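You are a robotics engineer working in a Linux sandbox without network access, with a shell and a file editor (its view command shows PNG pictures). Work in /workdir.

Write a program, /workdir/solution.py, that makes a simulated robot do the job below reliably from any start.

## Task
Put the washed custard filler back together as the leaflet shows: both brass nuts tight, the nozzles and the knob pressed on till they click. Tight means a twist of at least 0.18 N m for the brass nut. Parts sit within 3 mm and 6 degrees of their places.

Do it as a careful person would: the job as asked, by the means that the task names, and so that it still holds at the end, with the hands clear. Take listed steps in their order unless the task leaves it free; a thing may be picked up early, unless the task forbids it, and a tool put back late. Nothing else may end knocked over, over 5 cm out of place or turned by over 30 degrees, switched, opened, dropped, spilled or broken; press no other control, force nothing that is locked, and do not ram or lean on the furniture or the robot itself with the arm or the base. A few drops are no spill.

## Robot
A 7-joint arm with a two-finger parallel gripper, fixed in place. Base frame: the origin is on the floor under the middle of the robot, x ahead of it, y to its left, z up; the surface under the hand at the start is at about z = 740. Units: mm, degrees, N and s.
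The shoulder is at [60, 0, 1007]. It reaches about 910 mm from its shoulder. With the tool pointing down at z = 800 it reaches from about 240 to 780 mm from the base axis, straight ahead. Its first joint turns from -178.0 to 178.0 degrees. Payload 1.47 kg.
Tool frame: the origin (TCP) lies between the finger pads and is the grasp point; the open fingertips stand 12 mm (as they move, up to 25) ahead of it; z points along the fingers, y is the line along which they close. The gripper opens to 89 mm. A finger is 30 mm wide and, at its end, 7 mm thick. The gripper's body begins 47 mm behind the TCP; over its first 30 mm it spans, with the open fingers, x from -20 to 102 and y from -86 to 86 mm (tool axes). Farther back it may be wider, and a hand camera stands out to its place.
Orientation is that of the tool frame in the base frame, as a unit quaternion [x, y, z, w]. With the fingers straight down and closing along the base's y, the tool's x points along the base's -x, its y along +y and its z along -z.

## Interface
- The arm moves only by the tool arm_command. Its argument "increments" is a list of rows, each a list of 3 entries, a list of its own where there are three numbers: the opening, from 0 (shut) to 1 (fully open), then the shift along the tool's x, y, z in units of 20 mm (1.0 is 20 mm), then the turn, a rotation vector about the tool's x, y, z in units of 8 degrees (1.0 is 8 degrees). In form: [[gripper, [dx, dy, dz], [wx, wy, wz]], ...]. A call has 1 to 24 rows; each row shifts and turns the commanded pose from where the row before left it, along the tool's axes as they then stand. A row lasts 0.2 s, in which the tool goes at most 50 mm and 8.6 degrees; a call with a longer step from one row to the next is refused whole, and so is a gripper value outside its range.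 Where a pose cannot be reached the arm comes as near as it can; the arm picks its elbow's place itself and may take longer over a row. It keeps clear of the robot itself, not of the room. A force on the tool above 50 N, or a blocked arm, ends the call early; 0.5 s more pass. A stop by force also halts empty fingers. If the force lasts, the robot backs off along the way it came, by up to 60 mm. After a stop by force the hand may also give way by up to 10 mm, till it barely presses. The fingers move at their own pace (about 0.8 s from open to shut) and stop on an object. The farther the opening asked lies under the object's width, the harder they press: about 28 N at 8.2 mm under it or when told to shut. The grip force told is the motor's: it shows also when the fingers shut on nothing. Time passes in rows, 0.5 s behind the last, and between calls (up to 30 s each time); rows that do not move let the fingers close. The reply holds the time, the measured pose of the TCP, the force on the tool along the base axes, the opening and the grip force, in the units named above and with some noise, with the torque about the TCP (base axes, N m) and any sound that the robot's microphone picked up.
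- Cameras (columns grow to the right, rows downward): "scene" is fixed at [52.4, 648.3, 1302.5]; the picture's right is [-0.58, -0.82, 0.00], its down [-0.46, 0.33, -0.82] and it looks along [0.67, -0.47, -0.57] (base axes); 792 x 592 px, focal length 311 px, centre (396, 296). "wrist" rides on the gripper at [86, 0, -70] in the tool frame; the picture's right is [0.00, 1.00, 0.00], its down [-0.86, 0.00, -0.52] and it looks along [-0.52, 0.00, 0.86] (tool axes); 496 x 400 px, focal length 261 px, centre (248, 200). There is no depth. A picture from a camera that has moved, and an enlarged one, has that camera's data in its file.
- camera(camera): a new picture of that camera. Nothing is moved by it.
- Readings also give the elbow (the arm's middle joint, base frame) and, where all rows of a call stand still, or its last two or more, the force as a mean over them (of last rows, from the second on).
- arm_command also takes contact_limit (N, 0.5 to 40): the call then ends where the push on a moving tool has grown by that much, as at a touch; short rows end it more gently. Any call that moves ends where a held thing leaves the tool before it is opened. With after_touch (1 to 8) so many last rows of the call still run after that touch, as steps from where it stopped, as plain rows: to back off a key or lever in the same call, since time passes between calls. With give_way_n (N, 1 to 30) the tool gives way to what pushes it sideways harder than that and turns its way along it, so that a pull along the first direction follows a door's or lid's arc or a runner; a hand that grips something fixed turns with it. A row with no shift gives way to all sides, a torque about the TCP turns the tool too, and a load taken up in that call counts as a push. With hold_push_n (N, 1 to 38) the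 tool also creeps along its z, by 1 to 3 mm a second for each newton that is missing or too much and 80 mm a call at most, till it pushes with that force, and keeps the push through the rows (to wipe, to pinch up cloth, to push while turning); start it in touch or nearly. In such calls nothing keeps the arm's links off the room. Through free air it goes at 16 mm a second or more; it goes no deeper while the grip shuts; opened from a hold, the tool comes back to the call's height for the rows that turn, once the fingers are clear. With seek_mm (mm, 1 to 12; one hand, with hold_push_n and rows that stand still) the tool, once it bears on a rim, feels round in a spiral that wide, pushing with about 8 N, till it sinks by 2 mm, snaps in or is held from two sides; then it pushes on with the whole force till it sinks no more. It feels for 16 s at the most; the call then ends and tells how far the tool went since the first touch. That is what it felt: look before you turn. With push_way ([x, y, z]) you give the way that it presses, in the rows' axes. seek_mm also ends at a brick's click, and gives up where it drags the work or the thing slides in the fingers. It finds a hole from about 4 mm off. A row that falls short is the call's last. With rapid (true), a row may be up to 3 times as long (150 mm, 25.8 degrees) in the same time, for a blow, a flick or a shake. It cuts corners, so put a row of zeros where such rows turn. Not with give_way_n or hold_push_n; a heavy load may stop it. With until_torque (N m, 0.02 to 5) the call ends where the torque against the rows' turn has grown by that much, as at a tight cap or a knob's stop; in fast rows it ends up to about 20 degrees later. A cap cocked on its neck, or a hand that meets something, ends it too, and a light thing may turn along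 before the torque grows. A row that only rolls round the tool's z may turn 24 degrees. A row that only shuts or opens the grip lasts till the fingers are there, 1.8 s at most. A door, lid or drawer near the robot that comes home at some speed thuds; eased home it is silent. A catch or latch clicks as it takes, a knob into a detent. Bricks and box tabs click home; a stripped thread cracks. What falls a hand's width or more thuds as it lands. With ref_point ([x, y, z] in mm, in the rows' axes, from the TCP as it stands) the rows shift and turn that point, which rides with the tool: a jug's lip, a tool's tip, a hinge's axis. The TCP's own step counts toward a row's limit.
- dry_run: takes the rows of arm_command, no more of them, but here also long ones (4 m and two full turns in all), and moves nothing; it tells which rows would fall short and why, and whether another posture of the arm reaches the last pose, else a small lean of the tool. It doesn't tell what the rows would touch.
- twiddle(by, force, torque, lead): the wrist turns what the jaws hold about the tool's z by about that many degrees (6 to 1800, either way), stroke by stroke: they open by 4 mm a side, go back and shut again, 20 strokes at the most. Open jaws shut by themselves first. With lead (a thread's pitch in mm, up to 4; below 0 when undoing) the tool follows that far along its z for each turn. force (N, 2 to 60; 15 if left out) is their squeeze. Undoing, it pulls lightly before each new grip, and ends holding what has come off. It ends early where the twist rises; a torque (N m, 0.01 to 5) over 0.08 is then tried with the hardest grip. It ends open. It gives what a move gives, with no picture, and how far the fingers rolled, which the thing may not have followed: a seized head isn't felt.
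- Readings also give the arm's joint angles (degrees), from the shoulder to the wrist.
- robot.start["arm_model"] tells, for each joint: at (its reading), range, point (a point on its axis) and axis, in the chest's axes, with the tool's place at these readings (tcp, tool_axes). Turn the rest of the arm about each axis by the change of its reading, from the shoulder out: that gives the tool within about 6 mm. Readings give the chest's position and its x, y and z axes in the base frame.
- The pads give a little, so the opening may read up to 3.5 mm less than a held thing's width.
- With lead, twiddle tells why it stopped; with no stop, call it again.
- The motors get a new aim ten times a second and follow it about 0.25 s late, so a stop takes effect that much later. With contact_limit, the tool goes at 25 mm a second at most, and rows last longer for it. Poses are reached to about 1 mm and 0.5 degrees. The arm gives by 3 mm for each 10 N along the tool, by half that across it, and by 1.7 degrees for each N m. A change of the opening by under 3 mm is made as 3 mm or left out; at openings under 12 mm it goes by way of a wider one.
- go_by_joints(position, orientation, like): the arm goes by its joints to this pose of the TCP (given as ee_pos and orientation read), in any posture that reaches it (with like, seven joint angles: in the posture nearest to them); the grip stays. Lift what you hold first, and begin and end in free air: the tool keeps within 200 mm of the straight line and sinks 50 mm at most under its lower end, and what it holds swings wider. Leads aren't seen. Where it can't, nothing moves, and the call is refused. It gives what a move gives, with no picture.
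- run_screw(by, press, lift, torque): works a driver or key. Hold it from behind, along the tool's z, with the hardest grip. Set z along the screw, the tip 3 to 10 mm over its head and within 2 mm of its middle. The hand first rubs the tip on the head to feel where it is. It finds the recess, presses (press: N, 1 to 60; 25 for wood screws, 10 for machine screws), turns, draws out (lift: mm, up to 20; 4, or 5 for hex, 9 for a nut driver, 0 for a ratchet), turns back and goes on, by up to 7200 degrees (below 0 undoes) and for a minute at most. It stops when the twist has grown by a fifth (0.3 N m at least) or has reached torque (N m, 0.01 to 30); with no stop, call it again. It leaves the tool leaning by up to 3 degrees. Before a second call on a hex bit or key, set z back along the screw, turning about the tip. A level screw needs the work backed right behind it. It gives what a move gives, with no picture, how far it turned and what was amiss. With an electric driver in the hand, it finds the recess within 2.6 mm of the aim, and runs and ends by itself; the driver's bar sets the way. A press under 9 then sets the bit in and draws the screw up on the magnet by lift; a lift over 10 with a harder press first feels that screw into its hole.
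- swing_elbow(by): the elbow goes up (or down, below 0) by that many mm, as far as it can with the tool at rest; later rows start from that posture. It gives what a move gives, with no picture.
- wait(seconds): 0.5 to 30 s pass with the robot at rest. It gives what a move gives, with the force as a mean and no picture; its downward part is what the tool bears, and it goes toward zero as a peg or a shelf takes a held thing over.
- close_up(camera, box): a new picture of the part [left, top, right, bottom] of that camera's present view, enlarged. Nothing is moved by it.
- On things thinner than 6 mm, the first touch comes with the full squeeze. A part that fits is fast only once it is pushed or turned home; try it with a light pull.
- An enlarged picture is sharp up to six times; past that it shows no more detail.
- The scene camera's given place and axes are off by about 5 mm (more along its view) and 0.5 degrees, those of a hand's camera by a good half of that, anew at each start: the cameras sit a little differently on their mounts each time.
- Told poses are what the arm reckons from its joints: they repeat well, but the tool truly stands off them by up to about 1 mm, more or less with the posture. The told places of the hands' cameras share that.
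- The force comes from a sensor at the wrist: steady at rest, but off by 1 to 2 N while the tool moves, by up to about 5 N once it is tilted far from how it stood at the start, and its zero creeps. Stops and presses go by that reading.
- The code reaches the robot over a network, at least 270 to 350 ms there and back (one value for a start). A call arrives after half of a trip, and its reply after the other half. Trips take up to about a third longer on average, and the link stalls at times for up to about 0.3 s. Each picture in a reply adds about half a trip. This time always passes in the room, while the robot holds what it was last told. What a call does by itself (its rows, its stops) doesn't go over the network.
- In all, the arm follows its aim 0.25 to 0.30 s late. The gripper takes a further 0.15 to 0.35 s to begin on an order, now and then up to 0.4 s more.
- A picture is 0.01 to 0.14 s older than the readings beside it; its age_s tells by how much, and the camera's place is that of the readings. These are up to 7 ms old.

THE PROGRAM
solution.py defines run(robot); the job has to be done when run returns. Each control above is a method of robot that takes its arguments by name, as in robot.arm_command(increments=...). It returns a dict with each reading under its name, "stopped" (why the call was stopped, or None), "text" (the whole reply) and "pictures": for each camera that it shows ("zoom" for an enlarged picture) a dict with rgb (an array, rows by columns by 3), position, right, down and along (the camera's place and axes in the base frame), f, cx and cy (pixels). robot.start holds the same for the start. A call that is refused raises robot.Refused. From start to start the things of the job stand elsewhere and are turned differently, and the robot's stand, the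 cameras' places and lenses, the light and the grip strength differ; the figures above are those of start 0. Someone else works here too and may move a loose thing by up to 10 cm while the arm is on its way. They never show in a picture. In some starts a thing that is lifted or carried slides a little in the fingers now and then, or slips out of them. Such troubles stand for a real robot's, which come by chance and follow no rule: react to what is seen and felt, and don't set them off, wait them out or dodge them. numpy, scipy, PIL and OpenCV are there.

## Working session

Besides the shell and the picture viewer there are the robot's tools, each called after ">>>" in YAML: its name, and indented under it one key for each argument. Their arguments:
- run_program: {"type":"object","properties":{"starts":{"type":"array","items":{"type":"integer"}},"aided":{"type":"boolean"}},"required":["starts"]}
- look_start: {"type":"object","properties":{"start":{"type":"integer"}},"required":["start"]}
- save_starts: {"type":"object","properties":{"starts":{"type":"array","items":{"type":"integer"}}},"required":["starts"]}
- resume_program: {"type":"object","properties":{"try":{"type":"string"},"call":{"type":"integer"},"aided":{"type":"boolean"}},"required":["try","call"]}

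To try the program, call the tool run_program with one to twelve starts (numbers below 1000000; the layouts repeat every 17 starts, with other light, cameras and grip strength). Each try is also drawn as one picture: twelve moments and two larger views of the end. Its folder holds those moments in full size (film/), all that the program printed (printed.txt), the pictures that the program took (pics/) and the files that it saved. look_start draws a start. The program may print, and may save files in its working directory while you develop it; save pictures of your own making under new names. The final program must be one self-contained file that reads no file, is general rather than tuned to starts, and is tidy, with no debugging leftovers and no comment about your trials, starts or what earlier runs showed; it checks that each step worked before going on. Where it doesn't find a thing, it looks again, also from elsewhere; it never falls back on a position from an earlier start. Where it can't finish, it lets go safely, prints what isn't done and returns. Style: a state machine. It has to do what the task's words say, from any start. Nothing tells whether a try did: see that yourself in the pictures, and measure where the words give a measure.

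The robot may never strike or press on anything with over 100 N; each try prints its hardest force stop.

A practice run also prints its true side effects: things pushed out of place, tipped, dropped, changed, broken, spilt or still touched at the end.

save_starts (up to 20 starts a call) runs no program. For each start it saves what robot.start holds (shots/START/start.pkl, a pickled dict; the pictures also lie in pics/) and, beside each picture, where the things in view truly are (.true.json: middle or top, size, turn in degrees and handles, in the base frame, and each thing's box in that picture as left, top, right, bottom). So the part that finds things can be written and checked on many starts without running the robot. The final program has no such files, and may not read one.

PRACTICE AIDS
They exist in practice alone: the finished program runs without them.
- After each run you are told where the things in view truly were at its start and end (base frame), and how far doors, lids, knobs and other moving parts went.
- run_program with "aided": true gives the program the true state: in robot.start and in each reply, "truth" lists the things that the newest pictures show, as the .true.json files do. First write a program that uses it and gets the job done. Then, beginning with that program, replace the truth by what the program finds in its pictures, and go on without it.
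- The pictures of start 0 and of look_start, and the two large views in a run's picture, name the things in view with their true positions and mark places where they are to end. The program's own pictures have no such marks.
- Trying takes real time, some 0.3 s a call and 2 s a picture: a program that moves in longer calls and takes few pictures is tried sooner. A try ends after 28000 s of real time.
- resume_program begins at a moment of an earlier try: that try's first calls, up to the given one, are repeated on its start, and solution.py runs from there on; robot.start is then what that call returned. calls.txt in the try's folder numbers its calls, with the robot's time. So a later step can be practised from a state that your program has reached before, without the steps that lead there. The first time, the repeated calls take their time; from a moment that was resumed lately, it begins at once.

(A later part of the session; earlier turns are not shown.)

```bash
cd /workdir && cat src/30*
```

```text
# ---------------------------------------------------------------- the hand

def fingertip(opening):
    """How far the fingertips stand ahead of the TCP; the linkage swings them forward as it shuts."""
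    return np.sqrt(55.0 ** 2 - (opening / 2 - 8.94) ** 2) - 29.74


def rod(radius, z0, z1, chamfer=0.0):
    top = [(radius, z1 - chamfer), (radius - chamfer, z1)] if chamfer else [(radius, z1)]
    return [(0, z0), (radius, z0), *top, (0, z1)]


def pebble(radius, z0, z1, fillet):
    return np.vstack([[(0, z0)], arc(fillet, radius - fillet, z0 + fillet, -90, 0, 5),
                      arc(fillet, radius - fillet, z1 - fillet, 0, 90, 5), [(0, z1)]])


def block(x0, x1, y0, y1, z0, z1, spacing=8.0):
    return Prism(rectangle(x0, x1, y0, y1), z0, z1, spacing=spacing)


def side_view(outline, half_width):
    """A prism from an outline in the y-z plane."""
    return Moved(Prism(outline, -half_width, half_width, spacing=8), turn(z=90) @ turn(x=90))


FINGER = Shape(block(-15, 15, 0, 7, -22, 0, 4), block(-16, 16, 0, 13, -45, -18, 5),
               side_view([(0, -45), (5, -53), (24, -68), (33, -61), (18, -40)], 17))
KNUCKLE = Shape(side_view([(-6, -6), (44, 4), (51, 13), (41, 45), (30, 45)], 9))
PALM = Shape(block(-20, 20, -46, 46, -80, -47), block(-29, 29, -52, 52, -115, -80),
             block(-38, 38, -48, 48, -150, -115), block(-60, -30, -20, 20, -150, -92),
             block(72, 114, -17, 17, -100, -62), block(38, 72, -10, 10, -140, -95),
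             Turned(rod(48, -220, -150), spacing=12), Turned(rod(55, -300, -220), spacing=12))


def fingers(tool, opening):
    return [(FINGER, tool @ turn(z=side) @ shift(0, opening / 2, fingertip(opening))) for side in (0, 180)]


def knuckles(tool, opening):
    angle = 40.2 - np.degrees(np.arcsin((opening / 2 - 8.94) / 55))
    return [(KNUCKLE, tool @ turn(z=side) @ shift(0, 35, -91) @ turn(x=angle)) for side in (0, 180)]


class Grip:
    """A way to hold a part: `tool` is the tool's pose in the part's frame.

    The pads pinch at the origin of `frame`, closing along its y, and reach `depth` mm past it along its z.
    The hand may `lean` in the pads' plane, or `cant` out of it if the part rolls round to meet them.
    Unless it `carries`, the grip only serves to shift a part on the table."""

    def __init__(self, frame, width, depth, lean=0.0, cant=0.0, cost=0.0, gape=14.0, carries=True):
        past = (depth - 15 * abs(np.sin(np.radians(lean)))) / np.cos(np.radians(lean))
        offset = turn(y=lean) @ shift(z=past - fingertip(width))
        self.tool, self.hold = frame @ turn(x=cant) @ offset, inverse(frame @ offset)
        self.pinch, self.carries, self.lift = frame[:3, 3], carries, 40.0 if carries else 6.0
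        self.least_room = 0.8
        self.width, self.opening, self.cost = width, width + gape, cost + abs(lean) / 20 + abs(cant) / 4


def grips(height, width, depth, yaws, leans=(0,), radius=0.0, **options):
    """Grips from above, at `radius` from the part's axis, with the camera on either side."""
    return [Grip(turn(z=yaw) @ shift(0, radius, height) @ turn(z=side) @ turn(x=180), width, depth, lean, **options)
            for yaw in yaws for side in ((0, 180) if radius else (0,)) for lean in leans]


def side_grips(height, width, depth, spins, leans=(0,), rolls=(0, 180), **options):
    """Grips on a part that lies on its side; at a roll of 90 the pads close along its axis."""
    return [Grip(turn(z=spin) @ shift(z=height) @ turn(y=90) @ turn(z=roll), width, depth, lean, **options)
            for spin in spins for roll in rolls for lean in leans]


# ---------------------------------------------------------------- the things on the table

class Kind:
    """A sort of thing: its shape and colour, the poses in which it can lie, and how it may be held.

    It looks the same after every `period` degrees about its z; 0 means that it is round."""

    def __init__(self, name, shape, colour, period, holds=(), rests=(np.eye(4),), count=1):
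        self.name, self.shape, self.colour, self.period = name, shape, colour, period
        self.grips, self.count = list(holds), count
        self.rests = [shift(z=-carry(rest, shape.edges[:, 0])[:, 2].min()) @ rest for rest in rests]
        self.rests = [shift(*-carry(rest, shape.middle)[:2]) @ rest for rest in self.rests]
        self.spins = [turn(z=angle) for angle in np.arange(0, 360, period or 15)]

    def yaws(self, pose, step):
        """The turns about the vertical that make the thing look different from how it lies."""
        return np.arange(0, (self.period or 1) if abs(pose[2, 2]) > 0.99 else 360, step)


def pump_plate(thickness, *holes):
    return Prism(rectangle(-73, 73, -29, 29, 8), 0, thickness, [arc(4.6, 58), arc(4.6, -58), *holes])


def pump_chamber(radius):
    waist = np.degrees(np.arccos(17 / radius))
    return np.vstack([arc(radius, 17, 0, waist - 180, 180 - waist, 40)[:-1],
                      arc(radius, -17, 0, waist, 360 - waist, 40)[:-1]])


def lobes():
    return arc(1, steps=120) * (16 + 4.5 * np.cos(4 * np.radians(np.arange(0, 360, 3))))[:, None]


ALL_ROUND = range(0, 360, 15)
FLATS = range(0, 360, 45)
LEANS = (0, 12, -12, 22, -22, 32, -32, 42, -42)

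TABLE_TOP = Kind("table", Shape(Turned(rod(2, 0, 1), core=(498, 273), spacing=8)), "wood", 180)
LEAFLET = Kind("leaflet", Shape(block(-212, 212, -6, 6, 0, 8, 4)), "light", 180)
LEAFLET_BOARD = Shape(side_view([(-12, 0), (190, 0), (190, 280), (150, 280)], 215))
WALL = Shape(block(-600, 600, 275, 335, 0, 800, 200))
SUPPORT = Shape(block(-90, 90, -55, 55, -15, 5))
STAND = Kind("hopper stand", Shape(Turned([(0, 0), (40, 0), (40, 5), (22, 5), (22, 19), (18, 19), (18, 5), (0, 5)])),
             "grey", 0)
BASE = Kind("filler base", Shape(
    Turned(pebble(3, 5, 80, 3), (0, 30), (82, 62), 3), block(-72, 28, 50, 86, 78, 80.1, 1.5),
    Turned(rod(4, 80, 138, 1), (-58, 0)), Turned(rod(4, 80, 138, 1), (58, 0)), Turned(rod(3, 80, 91, 0.6), (55, 68)),
    Prism(arc(6.2, -17, 0, 45, 405, 4), 80, 106), Prism(arc(6.2, 17, 0, steps=4), 80, 106),
    Prism(rectangle(-62, 62, -105, -35), 11, 17, [rectangle(-57, 57, -102, -42)], 4),
    block(-61, 61, -104, -35, 5, 11, 30), block(-40, 40, 0, 60, 0, 5, 30)), "light", 360)

KNOB = Kind("dose knob", Shape(Turned(pebble(15, 0, 18, 1.2), spacing=1)), "red", 0,
            grips(10, 30, 7, ALL_ROUND, LEANS[:5]))
TRAY = Kind("drip tray", Shape(Turned(np.vstack([[(0, 0)], arc(2.5, 4.5, 2.5, -90, 0, 5), arc(1, 6, 19, 0, 180, 9),
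                                                 arc(2, 3, 4.4, 0, -90, 5), [(0, 2.4)]]), core=(48, 21))), "dark", 180,
            grips(14, 3, 6, (0, 180), LEANS[:3], radius=26.5, gape=17))
WEAR_PLATE = Kind("wear plate", Shape(pump_plate(6, arc(7, 17), arc(7, -17))), "light", 180,
                  grips(3, 58, 3.5, (0, 180)) + grips(3, 58, 2, (0, 180), LEANS[:3], cost=1))
ROTOR = Kind("lobe rotor", Shape(Prism(lobes(), 0, 22, [rectangle(-5, 5, -5, 5)], 1.2)), "light", 90,
             grips(14, 32, 8, (45, 135, 225, 315), LEANS[:5]), count=2)
HOUSING = Kind("pump housing", Shape(pump_plate(24, pump_chamber(22.2)), *[
    Moved(Turned(rod(5, 0, 13, 1), spacing=1), shift(x, -29, 12) @ turn(x=90)) for x in (-30, 30)]), "blue", 360,
    grips(14, 58, 9, (0, 180), LEANS[:5]))
GASKET = Kind("pump gasket", Shape(pump_plate(4, pump_chamber(22.2))), "red", 180,
              grips(2, 58, 4, (0, 180)) + grips(2, 58, 1.2, (0, 180), LEANS[:3], cost=1))
COVER = Kind("pump cover", Shape(pump_plate(8, arc(12)),
                                 Turned([(17, 7), (22, 7), (22, 24), (18.5, 24), (17, 22.5)])), "dark", 180,
             grips(16, 44, 6.5, ALL_ROUND, LEANS[:5]))
NUT = Kind("brass nut", Shape(Prism(arc(12.9, steps=12), 0, 14, [arc(4.7, steps=12)], 1)), "brass", 30,
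           grips(8, 25, 5.5, range(15, 360, 30), LEANS[:5]), count=2)
NOZZLE = Kind("filling nozzle", Shape(Prism(arc(9.55, 0, 0, 22.5, 382.5, 8), 0, 17.7, [arc(5.4, steps=16)], 1.2),
                                      Turned([(0, 17.7), (8.8, 17.7), (4, 28.5), (2.9, 72), (0, 72)], spacing=1.2)),
              "light", 45,
              side_grips(18, 17.6, 6.5, FLATS, (0, 5, -5, 15, -15))
              + [grip for cant, depth in ((12, 4.5), (-12, 4.5), (18, 2.6), (-18, 2.6))
                 for grip in side_grips(18, 17.6, depth, FLATS, (5, -5), cant=cant, gape=10)]
              + side_grips(48, 7.5, 5, FLATS, (5, -5), cost=5, gape=10, carries=False)
              + side_grips(36, 72, 1.2, FLATS, rolls=(90, 270), cost=6, gape=10, carries=False),
              rests=[turn(x=96)], count=2)
HOPPER = Kind("hopper", Shape(Turned([(13, 0), (16, 0), (16, 20), (52, 50), (52, 120), (49, 120), (49, 51.5),
                                      (13, 21.5)])), "steel", 0,
              grips(108, 3, 12, ALL_ROUND, LEANS, radius=50, gape=19)
              + side_grips(2, 32, 9, ALL_ROUND, cost=6, carries=False),
              rests=[np.eye(4), turn(x=90)])
FOLLOWER = Kind("follower plate", Shape(Turned([(0, 0), (47.5, 0), (47.5, 5), (4.6, 5), (4.6, 43), (0, 43)]),
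                                        Turned(pebble(11, 42, 58, 2))), "blue", 0,
                grips(50, 22, 12, ALL_ROUND, LEANS))
LID = Kind("hopper lid", Shape(Turned([(0, 0), (47.5, 0), (47.5, 6), (54, 6), (54, 10), (7, 10), (7, 19), (0, 19)]),
                               Turned(pebble(13, 18, 34, 3))), "dark", 0,
           grips(26, 26, 11, ALL_ROUND, LEANS))
PARTS = (HOUSING, GASKET, FOLLOWER, WEAR_PLATE, LID, COVER, TRAY, KNOB, HOPPER, ROTOR, NUT, NOZZLE)


class Step:
    """A part's seat in the frame of the thing that takes it.

    The part meets that thing `lead_in` mm before it is home; the last `firm` mm have to be pressed or screwed."""

    def __init__(self, kind, host, seat, lead_in, firm=0):
        self.kind, self.host, self.seat, self.lead_in, self.firm = kind, host, seat, lead_in, firm


STEPS = (
    Step(KNOB, BASE, shift(55, 68, 80.5), 10, 1),
    Step(TRAY, BASE, shift(0, -72, 11), 6),
    Step(WEAR_PLATE, BASE, shift(z=80), 58),
    Step(ROTOR, BASE, shift(-17, 0, 86), 20),
    Step(ROTOR, BASE, shift(17, 0, 86) @ turn(z=45), 20),
    Step(HOUSING, BASE, shift(z=86), 52),
    Step(GASKET, BASE, shift(z=110), 28),
    Step(COVER, BASE, shift(z=114), 24),
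    Step(NUT, BASE, shift(-58, 0, 122), 16, 7),
    Step(NUT, BASE, shift(58, 0, 122), 16, 7),
    Step(NOZZLE, HOUSING, shift(-30, -29, 12) @ turn(x=90), 13, 5),
    Step(NOZZLE, HOUSING, shift(30, -29, 12) @ turn(x=90), 13, 5),
    Step(HOPPER, COVER, shift(z=8), 16),
    Step(FOLLOWER, HOPPER, shift(z=50.5), 70),
    Step(LID, HOPPER, shift(z=114), 6),
)
```

```bash
cd /workdir && cat src/40* src/50*
```

```text
# ---------------------------------------------------------------- pictures and model fitting

class View:
    """One picture with its camera pose and the things that block it, as (shape, pose) pairs."""

    def __init__(self, picture, correction=np.eye(4), screens=()):
        self.told = shift(*picture["position"])
        axes = np.column_stack([picture["right"], picture["down"], picture["along"]])
        self.told[:3, :3] = Rotation.from_matrix(axes).as_matrix()
        self.pose = self.told @ correction
        self.focal = float(picture["f"])
        self.centre = np.array([picture["cx"], picture["cy"]], float) - 0.5
        self.rgb = np.asarray(picture["rgb"], np.float32)
        self.size = np.array(self.rgb.shape[1::-1])
        self.tone = 16 * np.sqrt(cv2.GaussianBlur(self.rgb, (0, 0), 0.8) + 12)
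        self.screens = list(screens)
        self.colours = {}

    @property
    def eye(self):
        return self.pose[:3, 3]

    def depth(self, points):
        return (points - self.eye) @ self.pose[:3, 2]

    def project(self, points):
        local = carry(inverse(self.pose), points)
        return self.centre + self.focal * local[..., :2] / np.maximum(local[..., 2:], 1.0)

    def project_shifted(self, points, offsets):
        """The pixels of the points, one row for each offset."""
        local = np.float32(carry(inverse(self.pose), points)) + np.float32(offsets @ self.pose[:3, :3])[:, None]
        return np.float32(self.centre) + local[..., :2] * (self.focal / np.maximum(local[..., 2:], 1))

    def on_level(self, pixels, height):
        rays = with_z((pixels - self.centre) / self.focal, 1) @ self.pose[:3, :3].T
        return self.eye + rays * (height - self.eye[2]) / np.minimum(rays[:, 2:], -1e-3)

    def contains(self, pixels, border=3):
        return np.all((pixels > border) & (pixels < self.size - 1 - border), axis=-1)

    def sees(self, points, others=()):
        free = self.contains(self.project(points)) & (self.depth(points) > 20)
        for blockers, margin in ((self.screens, 2.0), (others, 0.6)):
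            for shape, pose in blockers:
                back = inverse(pose)
                free[free] = ~shape.hides(carry(back, points[free]), carry(back, self.eye), margin)
        return free

    def open_area(self, others=()):
        """1 where the picture is not blocked by the hand or by one of the other things, else 0."""
        area = np.ones(self.rgb.shape[:2], np.float32)
        area[int(max(0, self.centre[1] + 0.68 * self.focal)):] = 0
        for shape, pose in [*self.screens, *others]:
            for solid in shape.solids:
                points = carry(pose, solid.edges[::3, 0])
                pixels = self.project(points[self.depth(points) > 20])
                if len(pixels):
                    cv2.fillConvexPoly(area, cv2.convexHull(pixels.astype(np.int32)), 0)
        return cv2.erode(area, np.ones((5, 5)), borderValue=0)

    def colour(self, name):
        """How well each pixel shows a colour (0 to 1), judged against the wood of the table."""
        if name not in self.colours:
            red, green, blue = np.moveaxis(np.log(cv2.GaussianBlur(self.rgb, (0, 0), 0.7) + 8), 2, 0)
            tint = np.stack([green, red - green, blue - green], axis=-1)
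            woody = (red - blue > 0.5) & (np.abs(red - green - 0.33) < 0.13) & (red > 4.25)
            wood = np.median(tint[woody], axis=0) if woody.mean() > 0.03 else (4.9, 0.27, -0.47)
            light, warm, cool = np.moveaxis(tint - np.float32(wood), 2, 0)
            grey = ramp(cool - warm, 0.25, 0.45) * ramp(cool - warm, 1.2, 1.0)
            steel = np.maximum(ramp(warm, -0.04, -0.14), ramp(light, -0.5, -0.9))
            pale_brass = ramp(light, 0.1, 0.3) * ramp(warm, -0.08, -0.16) * ramp(cool, 0.35, 0.2)
            bare = np.minimum(ramp(np.hypot(1.5 * warm, cool), 0.3, 0.12), ramp(light, -0.9, -0.5))
            self.colours = {"wood": bare, "steel": steel, "grey": grey,
                            "light": grey * ramp(light, -0.25, 0.1), "dark": grey * ramp(light, -0.1, -0.35),
                            "red": ramp(warm, 0.35, 0.55) * ramp(cool, -0.25, -0.05),
                            "blue": ramp(cool - warm, 0.95, 1.2),
                            "brass": np.maximum(ramp(cool, -0.12, -0.3), pale_brass)}
        return self.colours[name]


def ramp(values, zero, one):
    return np.clip((values - zero) / (one - zero), 0, 1)


def sample(image, pixels):
    return cv2.remap(image, pixels.astype(np.float32), None, cv2.INTER_LINEAR, borderMode=cv2.BORDER_REPLICATE)


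class Trace:
    """The contours of a shape in one view, and the picture's edges that lie across them."""

    def __init__(self, view, shape, pose, others=(), whole=False):
        edges, silhouette = shape.contours(carry(inverse(pose), view.eye))
        seen = np.ones(len(edges), bool) if whole else view.sees(carry(pose, edges[:, 0]), others)
        self.view, self.edges, self.silhouette = view, edges[seen], silhouette[seen]
        self.share = seen.mean() if len(seen) else 0.0

    def place(self, pose):
        self.points = carry(pose, self.edges[:, 0])
        self.pixels = self.view.project(self.points)
        self.along = unit(self.view.project(carry(pose, self.edges[:, 0] + 0.1 * self.edges[:, 1])) - self.pixels)
        self.across = self.along[:, ::-1] * (1, -1)
        self.scale = self.view.focal / self.view.depth(self.points)

    def scan(self, pose, reach):
        """Find the edges within `reach` mm on either side of each contour point."""
        self.place(pose)
        half = int(np.clip(reach * np.median(self.scale), 3, 45)) + 2
        steps = np.arange(-half, half + 1.0)
        line = self.pixels[:, None] + steps[:, None] * self.across[:, None]
        left, middle, right = (sample(self.view.tone, line + k * self.along[:, None]) for k in (-1.5, 0, 1.5))
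        mean = (left + middle + right) / 3
        slope = length(mean[:, 2:] - mean[:, :-2]) / 2
        slant = length(right - left)[:, 2:-2] / 3
        a, b, c = slope[:, :-2], slope[:, 1:-1], slope[:, 2:]
        peak = (b >= a) & (b > c)
        self.offsets = steps[2:-2] + np.where(peak, (a - c) / np.minimum(2 * (a - 2 * b + c), -1e-6), 0)
        self.strength = peak * b ** 2 / (b ** 2 + 4.0 ** 2 + 4 * slant ** 2)
        self.merit = self.strength * (b / (b + 20))

    def match(self, pose, tolerance):
        """The offset (pixels) from each contour point to its best edge, and the weight of that match."""
        moved = np.sum((self.view.project(carry(pose, self.edges[:, 0])) - self.pixels) * self.across, axis=1)
        gaps = self.offsets - moved[:, None]
        closeness = np.exp(-0.5 * (gaps / np.maximum(tolerance * self.scale, 0.8)[:, None]) ** 2)
        best = np.arange(len(gaps)), np.argmax(self.merit * closeness, axis=1)
        return gaps[best], self.strength[best] * closeness[best]

    def jacobian(self, pivot):
        """Pixels across the contour for each mm of shift and each degree of turn about the pivot."""
        slope = np.sum(self.across * (self.pixels - self.view.centre), axis=1) / self.view.focal
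        push = with_z(self.across, -slope) @ self.view.pose[:3, :3].T * self.scale[:, None]
        return np.hstack([push, np.radians(np.cross(self.points - pivot, push))])


class Fit:
    """A shape's pose drawn onto the edges in some views.

    `spread` is how far the guess may be off: three shifts and three turns along the axes of `frame`.
    `score` is the share of the visible contours that found an edge."""

    def __init__(self, views, shape, guess, spread, reach=5.0, others=(), frame=np.eye(4)):
        self.pose, self.score, self.traces = guess, 0.0, []
        axes = np.kron(np.eye(2), frame[:3, :3])
        prior = axes @ np.diag(np.asarray(spread, float) ** -2) @ axes.T
        for tolerance in [t for t in (8, 5, 3, 2, 1.2, 0.7, 0.4, 0.25) if t <= 0.6 * reach]:
            if not self.traces or tolerance in (3, 0.7):
                traces = [Trace(view, shape, self.pose, others) for view in views]
                self.traces = [t for t in traces if len(t.edges) >= 12]
                if not self.traces:
                    return
            for trace in self.traces:
                trace.scan(self.pose, 2.5 * tolerance)
            for _ in range(5):
                self.improve(shape, guess, prior, tolerance)
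        self.score = float(np.mean(np.concatenate([t.match(self.pose, 0.4)[1] for t in self.traces])))

    def improve(self, shape, guess, prior, tolerance):
        pivot = carry(self.pose, shape.middle)
        strayed = np.append(pivot - carry(guess, shape.middle), rotvec(self.pose @ inverse(guess)))
        matrix, vector = prior.copy(), -prior @ strayed
        for trace in self.traces:
            gaps, weights = trace.match(self.pose, tolerance)
            rows = trace.jacobian(pivot)
            weights = weights / (2 * np.maximum(tolerance * trace.scale, 0.8)) ** 2
            matrix += rows.T @ (rows * weights[:, None])
            vector += rows.T @ (gaps * weights)
        step = np.linalg.solve(matrix, vector)
        self.pose = shift(*step[:3]) @ about(pivot, turn(*step[3:])) @ self.pose


def calibrate(views, shape, pose):
    """The hand camera's true place on its mount, from views of one upright thing at several rolls."""
    correction = np.eye(4)
    prior = np.diag(np.array([50, 50, 0.01, 0.01, 0.01, 20, 4, 4, 4, 0.4, 0.4, 0.4]) ** -2.0)
    matches = []
    for view in views:
        fit = Fit([view], shape, pose, (5, 5, 5, 0.5, 0.5, 3), reach=9)
        for trace in fit.traces:
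            trace.scan(fit.pose, 1.0)
            gaps, weights = trace.match(fit.pose, 0.3)
            matches.append((trace, trace.pixels + gaps[:, None] * trace.across, weights))
    for _ in range(4):
        matrix = prior.copy()
        vector = -prior @ np.concatenate([np.zeros(6), correction[:3, 3], rotvec(correction)])
        for trace, found, weights in matches:
            trace.place(pose)
            camera = -trace.jacobian(trace.view.eye) @ np.kron(np.eye(2), trace.view.pose[:3, :3])
            rows = np.hstack([trace.jacobian(pose[:3, 3]), camera])
            matrix += rows.T @ (rows * weights[:, None]) / 25
            vector += rows.T @ (np.sum((found - trace.pixels) * trace.across, axis=1) * weights) / 25
        step = np.linalg.solve(matrix, vector)
        pose = shift(*step[:3]) @ about(pose[:3, 3], turn(*step[3:6])) @ pose
        correction = correction @ shift(*step[6:9]) @ turn(*step[9:])
        for view in views:
            view.pose = view.told @ correction
    return correction, pose

# ---------------------------------------------------------------- finding things

def grain(tone, noise, blur=0.1):
    """The direction of the edges in an image as doubled angles, of length near 1 where they stand out."""
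    dx, dy = (cv2.Sobel(tone, cv2.CV_32F, *order) / 8 for order in ((1, 0), (0, 1)))
    xx, xy, yy = (cv2.GaussianBlur(np.einsum("ijk,ijk->ij", a, b), (0, 0), blur)
                  for a, b in ((dx, dx), (dx, dy), (dy, dy)))
    return np.stack([xx - yy, 2 * xy]) / (xx + yy + noise ** 2)


def peaks(scores, keep, apart):
    """The rows and the columns of the highest scores that lie so many cells apart."""
    scores, found = scores.copy(), []
    for _ in range(keep):
        row, column = np.unravel_index(scores.argmax(), scores.shape)
        scores[max(0, row - apart):row + apart, max(0, column - apart):column + apart] = -np.inf
        found.append((row, column))
    return tuple(np.transpose(found))


def lattice(reach, step):
    """Level offsets within a circle."""
    axis = np.arange(-(reach // step), reach // step + 1) * step
    offsets = np.stack(np.meshgrid(axis, axis, [0.0]), axis=-1).reshape(-1, 3)
    return offsets[length(offsets) <= reach]


def rummage(views, kind, poses, offsets, others=()):
    """Try each pose at each offset. Gives (score, pose) for each pose's best offset, with the best first."""
    scores = np.zeros((len(poses), len(offsets)))
    for view in views:
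        field = np.dstack([*grain(view.tone, 4.0, 1.0), view.colour(kind.colour)]) * view.open_area(others)[..., None]
        for score, pose in zip(scores, poses):
            trace = Trace(view, kind.shape, pose, whole=True)
            trace.edges = trace.edges[::max(1, len(trace.edges) // 60)]
            trace.place(pose)
            u, v = trace.across.T
            edges = sample(field, view.project_shifted(trace.points, offsets))
            inner = carry(pose, trace.edges[::3, 0] - 1.2 * (trace.edges[::3, 2] + trace.edges[::3, 3]))
            score += np.mean(edges[..., 0] * (u * u - v * v) + edges[..., 1] * 2 * u * v, axis=1)
            score += 0.3 * sample(field, view.project_shifted(inner, offsets))[..., 2].mean(axis=1)
    found = [(score.max() / len(views), shift(*offsets[score.argmax()]) @ pose) for score, pose in zip(scores, poses)]
    return sorted(found, key=lambda hit: -hit[0])


class Template:
    """What a resting thing shows from above at the level that has most of its outline."""

    def __init__(self, kind, rest, cell):
        edges, _ = kind.shape.contours(carry(inverse(rest), 3000 * UP))
        points = carry(rest, edges[:, 0])
        heights = np.unique(np.round(points[:, 2]))
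        crowd = [np.sum(np.abs(points[:, 2] - h) < 3) * (1 + h / 100) for h in heights]
        self.level = heights[np.argmax(crowd)]
        near = np.abs(points[:, 2] - self.level) < 8
        self.points, self.cell = points[near, :2], cell
        tangents = edges[near, 1] @ rest[:3, :3].T
        self.normals = np.arctan2(tangents[:, 1], tangents[:, 0]) + np.pi / 2
        self.half = int(length(self.points).max() / cell) + 5
        axis = np.arange(-self.half, self.half + 1) * cell
        grid = np.stack(np.meshgrid(axis, axis, self.level + np.array([-18, -4, -0.5])), axis=-1)
        inside = (kind.shape.distance(carry(inverse(rest), grid)).min(axis=2) < 0).astype(np.float32)
        around = cv2.dilate(inside, cv2.getStructuringElement(cv2.MORPH_ELLIPSE, (7, 7))) - inside
        self.area = inside / inside.sum() - around / around.sum()

    def kernels(self, yaw):
        spin = cv2.getRotationMatrix2D((self.half, self.half), -yaw, 1)
        columns, rows = np.round(self.points @ spin[:, :2].T / self.cell).astype(int).T + self.half
        kernels = np.zeros((3, *self.area.shape), np.float32)
        for kernel, wave in zip(kernels, (np.cos, np.sin)):
            np.add.at(kernel, (rows, columns), wave(2 * (self.normals + np.radians(yaw))) / len(rows))
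        kernels[2] = cv2.warpAffine(self.area, spin, self.area.shape)
        return kernels


class Mosaic:
    """Views merged into bird's-eye maps of edge direction and colour, in which outlines are searched."""

    def __init__(self, views, frame, half_sizes, cell=2.0, blockers=()):
        self.views, self.frame, self.cell, self.half_sizes = views, frame, cell, np.array(half_sizes)
        x, y = np.meshgrid(*(np.arange(-half, half + 1, cell) for half in half_sizes))
        self.grid = carry(frame, np.stack([x, y, 0 * x], axis=-1))
        self.areas = [view.open_area(blockers) for view in views]
        self.tones = [cv2.GaussianBlur(v.tone, (0, 0), 0.3 * cell * v.focal / (v.eye[2] - TABLE)) for v in views]

    def maps(self, height, colour):
        points = self.grid * (1, 1, 0) + height * UP
        total, weights = np.zeros((3, *points.shape[:2]), np.float32), 1e-6
        for view, area, tone in zip(self.views, self.areas, self.tones):
            pixels = view.project(points).astype(np.float32)
            weight = (sample(area, pixels) > 0.99) * ((view.eye[2] - height) / length(points - view.eye)) ** 6
            total += weight * np.stack([*grain(sample(tone, pixels), 7.0), sample(view.colour(colour), pixels)])
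            weights = weights + weight
        return (total / weights).astype(np.float32)

    def vacant(self, bodies):
        """1 outside the footprints of the bodies."""
        mask = np.ones(self.grid.shape[:2], np.uint8)
        for shape, pose in bodies:
            cells = (carry(inverse(self.frame) @ pose, shape.skin)[:, :2] + self.half_sizes) / self.cell
            cv2.fillConvexPoly(mask, cv2.convexHull(cells.astype(np.int32)), 0)
        return cv2.erode(mask, np.ones((5, 5)))

    def patches(self, kind, floor):
        """The places that show most of a kind's colour."""
        colour = self.maps(floor, kind.colour)[2]
        blurred = cv2.GaussianBlur(colour, (0, 0), kind.shape.radius / 3 / self.cell, borderType=cv2.BORDER_CONSTANT)
        return self.grid[peaks(blurred, 7, int((50 + kind.shape.radius / 2) / self.cell))]

    def search(self, kind, floor=TABLE, taken=(), yaws=None, keep=4):
        """The likeliest poses of a kind of thing lying at a height, as (score, pose) with the best first."""
        found = []
        for rest in kind.rests:
            template = Template(kind, rest, self.cell)
            maps = self.maps(floor + template.level, kind.colour)
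            best, best_yaw = np.full(maps.shape[1:], -1, np.float32), np.zeros(maps.shape[1:])
            for yaw in yaws or kind.yaws(rest, min(10, np.degrees(2.0 / template.half))):
                score = sum(cv2.filter2D(m, -1, k, borderType=cv2.BORDER_CONSTANT)
                            for m, k in zip(maps, template.kernels(yaw))) / 2
                best_yaw[score > best] = yaw
                best = np.maximum(best, score)
            best *= self.vacant(taken)
            for row, column in zip(*peaks(best, keep, 8)):
                yaw = heading(self.frame[:3, 0]) + best_yaw[row, column]
                found.append((float(best[row, column]), shift(*self.grid[row, column, :2], floor) @ turn(z=yaw) @ rest))
        return sorted(found, key=lambda hit: -hit[0])
```

```bash
cd /workdir && cat src/60* src/70* src/80*
```

```text
# ---------------------------------------------------------------- what is known of the room

LYING = (8, 8, 0.25, 0.2, 0.2, 8)
LEANING = (8, 8, 6, 8, 8, 8)
SETTLED = (0.7, 0.7, 0.3, 0.1, 0.1, 0.3)
FIRM_HOLD = (1, 0.5, 0.3, 0.5, 0.7, 1)
LOOSE_HOLD = (3, 0.7, 3, 1, 5, 3)
PLATES = (WEAR_PLATE, GASKET, COVER)


class Thing:
    def __init__(self, kind, pose, score=0.0):
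        self.kind, self.pose, self.score = kind, pose, score
        self.mounted = False

    @property
    def body(self):
        return self.kind.shape, self.pose

    @property
    def skin(self):
        return carry(self.pose, self.kind.shape.skin)

    @property
    def middle(self):
        return carry(self.pose, self.kind.shape.middle)


def gap(body, others, enough=30.0):
    """The least distance between a body and some others, if it is less than `enough`."""
    shape, pose = body
    for other, other_pose in others:
        into_other = inverse(other_pose) @ pose
        for a, b, relative in ((shape, other, into_other), (other, shape, inverse(into_other))):
            middle = carry(relative, a.middle)
            if length(middle - np.clip(middle, b.low, b.high)) > a.radius + max(enough, 0):
                break
            points = carry(relative, a.skin)
            points = points[length(points - np.clip(points, b.low, b.high)) <= max(enough, 0)]
            if len(points):
                enough = min(enough, b.distance(points).min())
    return enough


def bottom(shape, pose):
    return float(carry(pose, shape.edges[:, 0])[:, 2].min())


def nearest_views(views, point, count=2):
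    return sorted(views, key=lambda v: length(v.eye - point) + 500 * (not v.sees(point[None])[0]))[:count]


def face_spigots(views, pose):
    """The housing's pose or its half turn: whichever has the spigots where something stands out."""
    def contrast(pose):
        points = carry(pose, [[(x + dx, y, 14) for x in (-30, 30) for y in (-34, -37, -40)] for dx in (-12, 0, 12)])
        tones = [sample(view.tone, view.project(points))[:, view.sees(points[1])] for view in views]
        return sum(np.minimum(length(t[1] - t[0]), length(t[1] - t[2])).sum() for t in tones)
    return max(pose, pose @ turn(z=180), key=contrast)


def sighting(views, kind, fit, score):
    return Thing(kind, face_spigots(views, fit.pose) if kind is HOUSING else fit.pose, score + fit.score)


def best_fit(*fits):
    """The first of the fits, unless a later one is clearly better."""
    best = fits[0]
    for fit in fits[1:]:
        best = fit if fit.score > best.score + 0.05 * (best is fits[0]) else best
    return best


class World:
    def __init__(self, views):
        pose = Mosaic(views, np.eye(4), (1100, 1100), 8).search(TABLE_TOP)[0][1]
        pose = pose if pose[:3, 1] @ pose[:3, 3] > 0 else pose @ turn(z=180)
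        self.table = Fit(views, TABLE_TOP.shape, pose, (8, 8, 0.1, 0.01, 0.01, 1), reach=14).pose
        hits = Mosaic(views, self.table, (500, 275)).search(LEAFLET, yaws=range(-6, 7))
        self.leaflet = LEAFLET_BOARD, hits[0][1]
        self.things, self.supports, self.floor = [], [], TABLE

    def all(self, kind):
        return [thing for thing in self.things if thing.kind is kind]

    def add(self, thing):
        self.things += [thing] if thing else []

    def missing(self, kinds):
        return [kind for kind in kinds for _ in range(kind.count - len(self.all(kind)))]

    def bodies(self, *but):
        return [thing.body for thing in self.things if thing not in but]

    def obstacles(self, *but):
        return [self.leaflet, (WALL, self.table), *self.bodies(*but)]

    def tall(self):
        return [self.leaflet] + [t.body for t in self.things if t.kind in (BASE, HOPPER)]

    def move(self, thing, pose):
        """Set a thing's pose; what is mounted on the base goes along with it."""
        for rider in self.things:
            if rider.mounted and thing.kind is BASE:
                rider.pose = pose @ inverse(thing.pose) @ rider.pose
        thing.pose = pose

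    def mosaic(self, views):
        return Mosaic(views, self.table, (560, 300), blockers=self.tall())

    def spot(self, mosaic, kind):
        """The best match for a kind of thing where no known thing lies, if it is a good one."""
        taken = self.obstacles()
        hits = mosaic.search(kind, self.floor + 12 * (kind in PLATES), taken)
        found = []
        for score, pose in hits:
            if score > hits[0][0] - 0.12 and gap((kind.shape, pose), taken) > -8:
                views = nearest_views(mosaic.views, carry(pose, kind.shape.middle))
                fit = Fit(views, kind.shape, pose, LEANING if kind in PLATES else LYING, 6, self.tall())
                found.append(sighting(views, kind, fit, score))
        return max((thing for thing in found if thing.score > 0.87), key=lambda thing: thing.score, default=None)

    def unexplained(self, views, kind):
        """Places on the table that show a kind's colour though no known thing lies there."""
        return Mosaic(views, self.table, (488, 264), 4, [self.leaflet, *self.bodies()]).patches(kind, self.floor)

    def hunt(self, views, kind, places, heights=(0,)):
        """The best match for a kind of thing near one of the places, at one of the heights above the table."""
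        shape, found = kind.shape, []
        others = [thing.body for thing in self.things if kind is not BASE or not (thing.kind is BASE or thing.mounted)]
        twins = [body for body in others if body[0] is shape]
        for place in places:
            pair = nearest_views(views, place)
            offsets = lattice(72, 1.8 * (pair[0].eye[2] - self.floor) / pair[0].focal)
            for height in heights:
                poses = [shift(*place[:2], self.floor + height) @ turn(z=yaw) @ rest for rest in kind.rests
                         for yaw in kind.yaws(rest, min(10, 360 / shape.radius))]
                score, pose = rummage(pair, kind, poses, offsets, twins if height else others)[0]
                spreads = [LYING] * bool(height == 0) + [LEANING] * (kind is not BASE)
                fits = [Fit(pair, shape, pose, spread, 6, others) for spread in spreads]
                fits = [fit for fit in fits if fit.score > 0.38 and bottom(shape, fit.pose) > self.floor - 4
                        and gap((shape, fit.pose), [self.leaflet, *others]) > -3]
                if fits:
                    found.append(sighting(pair, kind, best_fit(*fits), score))
        return max(found, key=lambda thing: thing.score, default=None)

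    def vacancies(self, thing):
        """Places on the table where a thing might be set down: where it is, and the roomiest ones near by."""
        places = carry(self.table, lattice(500, 30))
        places = places[(np.abs(carry(inverse(self.table), places)[:, :2]) < (430, 200)).all(axis=1)]
        places = places[np.abs(length((places - SHOULDER)[:, :2]) - 500) < 170]
        clutter = np.vstack([carry(pose, shape.skin) for shape, pose in self.obstacles(thing) + self.supports])
        room = cKDTree(clutter[:, :2]).query(places[:, :2])[0]
        merit = np.minimum(room - thing.kind.shape.radius, 40) - 0.05 * length(places - thing.middle)
        inward = unit((SHOULDER - thing.middle) * (1, 1, 0))
        near = [thing.middle + distance * inward for distance in (0, 40, 80)] * (bottom(*thing.body) < self.floor + 10)
        return [np.append(place[:2], self.floor) for place in (*near, *places[np.argsort(-merit)[:12:5]])]


# ---------------------------------------------------------------- the arm

def stretch(tool):
    """How far the wrist is from the shoulder at a tool pose."""
    axis = tool[:3, 2]
    flange = tool[:3, 3] - 247 * axis - SHOULDER
    return length(flange - 76 * unit(flange - axis * (flange @ axis)))


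def within_reach(tool):
    """The pose drawn in toward the robot as far as the arm's length asks."""
    inward = unit((SHOULDER - tool[:3, 3]) * (1, 1, 0))
    for _ in range(4):
        tool = shift(*inward * max(0, stretch(tool) - LONGEST_STRETCH)) @ tool
    return tool


def rows_needed(a, b, stride=44.0):
    step = inverse(a) @ b
    return max(length(step[:3, 3]) / stride, length(rotvec(step)) / 7.4)


def subdivide(pose_at, stride=44.0):
    """Poses along a curve over 0..1, close enough together for the arm's rows."""
    count = max(1, int(np.ceil(rows_needed(pose_at(0), pose_at(1), stride))))
    while True:
        poses = [pose_at(i / count) for i in range(count + 1)]
        if all(rows_needed(a, b, stride) <= 1.001 for a, b in zip(poses, poses[1:])):
            return poses[1:]
        count += 1


def straight(a, b, stride=44.0):
    return subdivide(lambda share: blend(a, b, share), stride)


class Arm:
    """The robot. `pose` is the tool's measured pose and `aim` the commanded one, from which the rows count."""

    def __init__(self, robot):
        self.robot, self.correction, self.opening = robot, np.eye(4), FULL_OPENING
        self.clicks = 0
        self.read(robot.start)
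        self.lens = View(robot.start["pictures"]["wrist"])
        self.mounts = [inverse(self.pose) @ self.lens.told]
        self.lens.pose = self.mounts[0]

    def read(self, reply):
        self.pose = self.aim = shift(*reply["ee_pos"])
        self.pose[:3, :3] = Rotation.from_quat(reply["orientation"]).as_matrix()
        self.width, self.stopped, self.text = reply["gripper_width"], reply["stopped"], reply["text"]
        self.force = np.array(reply.get("mean force", reply["contact_force"]), float)
        self.clicks += any(sound in self.text.partition("heard:")[2].split("\n")[0] for sound in ("snap", "click"))
        self.roll = -reply["joint angles"][6]
        return not self.stopped

    def follow(self, poses, **options):
        """Go through the poses, one to a row. False if something stopped the arm."""
        for first in range(0, len(poses), 24):
            ends = poses[first:first + 24]
            steps = [inverse(a) @ b for a, b in zip([self.aim, *ends], ends)]
            rows = [[self.opening / FULL_OPENING, np.round(s[:3, 3] / 20, 5).tolist(), np.round(rotvec(s) / 8, 5).tolist()]
                    for s in steps]
            if not self.read(self.robot.arm_command(increments=rows, **options)):
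                return False
            if "hold_push_n" not in options and rows_needed(ends[-1], self.pose, 10) < 0.3:
                self.aim = blend(ends[-1], self.pose, 0.2)
        return True

    def line(self, goal, stride=25.0, **options):
        return self.follow(straight(self.aim, goal, stride), **options)

    def stand(self, rows=2, **options):
        return self.follow([self.aim] * rows, **options)

    def open(self, opening):
        self.opening = float(np.clip(opening, 0, FULL_OPENING))
        return self.stand(3)

    def look(self, points=None, margin=15.0):
        """A picture from the hand, enlarged to show the points with a margin (mm) round them."""
        picture = None
        if points is not None:
            local = carry(inverse(self.pose), points)
            pixels = self.lens.project(local).clip(0, self.lens.size)
            border = margin * self.lens.focal / max(self.lens.depth(local).mean(), 50)
            share = max(np.max((np.ptp(pixels, axis=0) + 2 * border) / self.lens.size), 1 / 5)
            if share < 0.9:
                half = share * self.lens.size / 2
                middle = np.clip((pixels.min(axis=0) + pixels.max(axis=0)) / 2, half + 1, self.lens.size - half - 1)
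                box = np.append(middle - half, middle + half).tolist()
                picture = self.robot.close_up(camera="wrist", box=box)["pictures"]["zoom"]
        picture = picture or self.robot.camera(camera="wrist")["pictures"]["wrist"]
        view = View(picture, self.correction)
        self.mounts.append(inverse(self.pose) @ view.told)
        self.lens.pose = blend(self.lens.pose, self.mounts[-1], 1 / (len(self.mounts) - 1))
        self.pose = view.told @ inverse(self.lens.pose)
        view.screens = fingers(self.pose, self.width)
        return view


# ---------------------------------------------------------------- planning

NO_PLAN = np.inf, None, None


def lowest(tool, opening, load=None):
    """The height of the lowest point of the hand and what it holds. The hand's body is given 6 mm more room."""
    bodies = fingers(tool, opening) + knuckles(tool, opening) + ([(load[0], tool @ load[1])] if load else [])
    return min(bottom(PALM, tool) - 6, *[carry(pose, shape.skin)[:, 2].min() for shape, pose in bodies])


def clearance(tool, opening, obstacles, enough=30.0, load=None):
    """The room (mm) round the hand and what it holds."""
    depth = lowest(tool, opening, load) - TABLE
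    room = gap((PALM, tool), obstacles, (enough if depth > 0 else min(depth, enough)) + 6) - 6
    for body in fingers(tool, opening) + knuckles(tool, opening) + ([(load[0], tool @ load[1])] if load else []):
        room = gap(body, obstacles, room)
    return room


def awkwardness(tool):
    """What a tool pose costs the arm: by its stretch, its roll and its lean."""
    _, radius, _, lean_x, lean_y, roll = to_polar(tool)
    if stretch(tool) > LONGEST_STRETCH or radius < 200 or np.hypot(lean_x, lean_y) > 65:
        return np.inf
    return (max(0, stretch(tool) - 605) / 10 + (roll / 130) ** 2 + max(0, abs(roll) - 150) / 20
            + abs(lean_x) / 60 + max(0, lean_y) / 40)


def tightness(tools, opening, obstacles, least=0.8):
    """What the nearness of other things costs on a way in."""
    room = 10.0
    for tool in tools:
        room = clearance(tool, opening, obstacles, room)
        if room < least:
            return np.inf
    return 6 / max(room, 0.5) - 0.6


def raised(tool, height):
    return within_reach(shift(z=height) @ tool)


def way_in(tool):
    """The poses by which the hand comes to a grip: over it, just before it, and at it."""
    before = tool @ shift(z=-25)
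    return [raised(before, 55), before, tool]


def cheapest(plans):
    return min(plans, key=lambda plan: plan[0], default=NO_PLAN)


def plan_put(world, thing, grip, goals, limit=np.inf):
    """The cheapest of the goals at which a thing in this grip can be let go, as (cost, grip, goal)."""
    for cost, goal in sorted(((awkwardness(goal @ grip.tool), goal) for goal in goals), key=lambda put: put[0]):
        if cost >= limit:
            break
        tool = goal @ grip.tool
        tools = [raised(tool, 2), raised(goal @ shift(z=30) @ grip.tool, 5), *way_in(tool)[:2]]
        squeeze = tightness(tools, grip.opening, world.obstacles(thing), grip.least_room)
        if squeeze < np.inf:
            return cost + squeeze / 4, grip, goal
    return NO_PLAN


def usable_grips(world, thing, holds):
    """The grips by which a thing can be taken from where it lies, as (cost, grip) with the cheapest first."""
    picks = [(grip.cost + awkwardness(thing.pose @ grip.tool), grip) for grip in holds]
    picks = [(cost + tightness(way_in(thing.pose @ grip.tool)[::-1], grip.opening, world.obstacles(thing)), grip)
             for cost, grip in picks if cost < np.inf]
    return sorted((pick for pick in picks if pick[0] < np.inf), key=lambda pick: pick[0])


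def plan_transfer(world, thing, picks, goals):
    """The cheapest of the picks that serves to bring a thing to one of the goals, as (cost, grip, goal)."""
    best = NO_PLAN
    for cost, grip in picks:
        if cost < best[0]:
            more, _, goal = plan_put(world, thing, grip, goals, best[0] - cost)
            best = cheapest([best, (cost + more, grip, goal)])
    return best


def plan_direct(world, thing, picks, goals):
    return plan_transfer(world, thing, [(cost, grip) for cost, grip in picks if grip.carries], goals)


def plan_detour(world, thing, picks, goals):
    """A transfer to a place on the table from which the thing can go on to one of the goals, if any are given."""
    kind, lying, plans = thing.kind, thing.pose, []
    level = min((rest @ spin for rest in kind.rests for spin in kind.spins), key=lambda r: -r[2, :3] @ lying[2, :3])
    for place in world.vacancies(thing):
        for yaw in range(0, 360, 30):
            thing.pose = shift(*place) @ turn(z=yaw) @ level
            if gap(thing.body, world.obstacles(thing) + world.supports) > 12:
                cost, grip, rest = plan_transfer(world, thing, picks, [thing.pose])
                if goals and cost < cheapest(plans)[0]:
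                    cost += plan_direct(world, thing, usable_grips(world, thing, kind.grips), goals)[0]
                plans.append((cost + length(rotvec(thing.pose @ inverse(lying))) / 300, grip, rest))
        thing.pose = lying
        if cheapest(plans)[0] < np.inf:
            return cheapest(plans)
    return NO_PLAN


def plan_route(arm, goal, obstacles, load=None):
    """Poses that take the hand up, round the robot's axis and down to a goal. A load is carried as low as it can be."""
    start, end = to_polar(arm.aim), to_polar(goal)
    start[5] = arm.roll + wrap(start[5] - arm.roll)
    stages = [start, np.append(start[:3] + 0.3 * (end - start)[:3], end[3:]), end] if load else [start, end]
    opening = max(arm.width, arm.opening)
    ends = [(tool, clearance(tool, opening, obstacles, 28, load)) for tool in (arm.pose, goal)]
    floor = min(TABLE + 25, *[lowest(tool, opening, load) for tool, _ in ends]) - 3

    def lack(tool, wanted):
        wanted = min(wanted, *[room - 3 + 0.25 * length((tool - at)[:3, 3]) for at, room in ends])
        return max(wanted - clearance(tool, opening, obstacles, wanted, load), floor - lowest(tool, opening, load))

    def leg(a, b):
        return subdivide(lambda share: within_reach(from_polar(a + share * (b - a)))) if np.abs(a - b).max() > 0.1 else []

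    def sunk(tool):
        while tool[2, 3] > min(start[2], end[2]) + 6 and lack(shift(z=-10) @ tool, 15) < 1:
            tool = shift(z=-10) @ tool
        return tool[2, 3]

    routes = []
    for rise, radius in ((0, 900), (25, 900), (50, 900), (90, 900), (40, 480), (140, 900), (130, 480), (260, 420)):
        vias = [np.array([p[0], min(p[1], radius), max(start[2], end[2]) + rise, *p[3:]]) for p in stages]
        up, *across, down = [leg(a, b) for a, b in zip([start, *vias], [*vias, end])]
        across = sum(across, [])
        routes.append((max([0] + [lack(tool, 25) for tool in up + across + down]), up, across, down))
        if routes[-1][0] < 1:
            break
    _, up, across, down = cheapest(routes)
    if not load or len(across) < 2:
        return up + across + down
    heights = np.array([start[2], *map(sunk, across[:-1]), end[2]])
    heights = np.minimum(np.maximum.accumulate(heights), np.maximum.accumulate(heights[::-1])[::-1])
    return stairs([shift(z=height - tool[2, 3]) @ tool for height, tool in zip(heights, [arm.aim, *across[:-1], goal])])


def stairs(tools):
    """Poses that join the given ones, climbing before going on and going on before coming down."""
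    poses = []
    for a, b in zip(tools, tools[1:]):
        climb = b[2, 3] - a[2, 3]
        corners = [shift(z=climb - 10) @ a] if climb > 15 else [shift(z=-climb - 10) @ b] if climb < -15 else []
        for near, far in zip([a, *corners], [*corners, b]):
            poses += straight(near, far, 47)
    return poses
```

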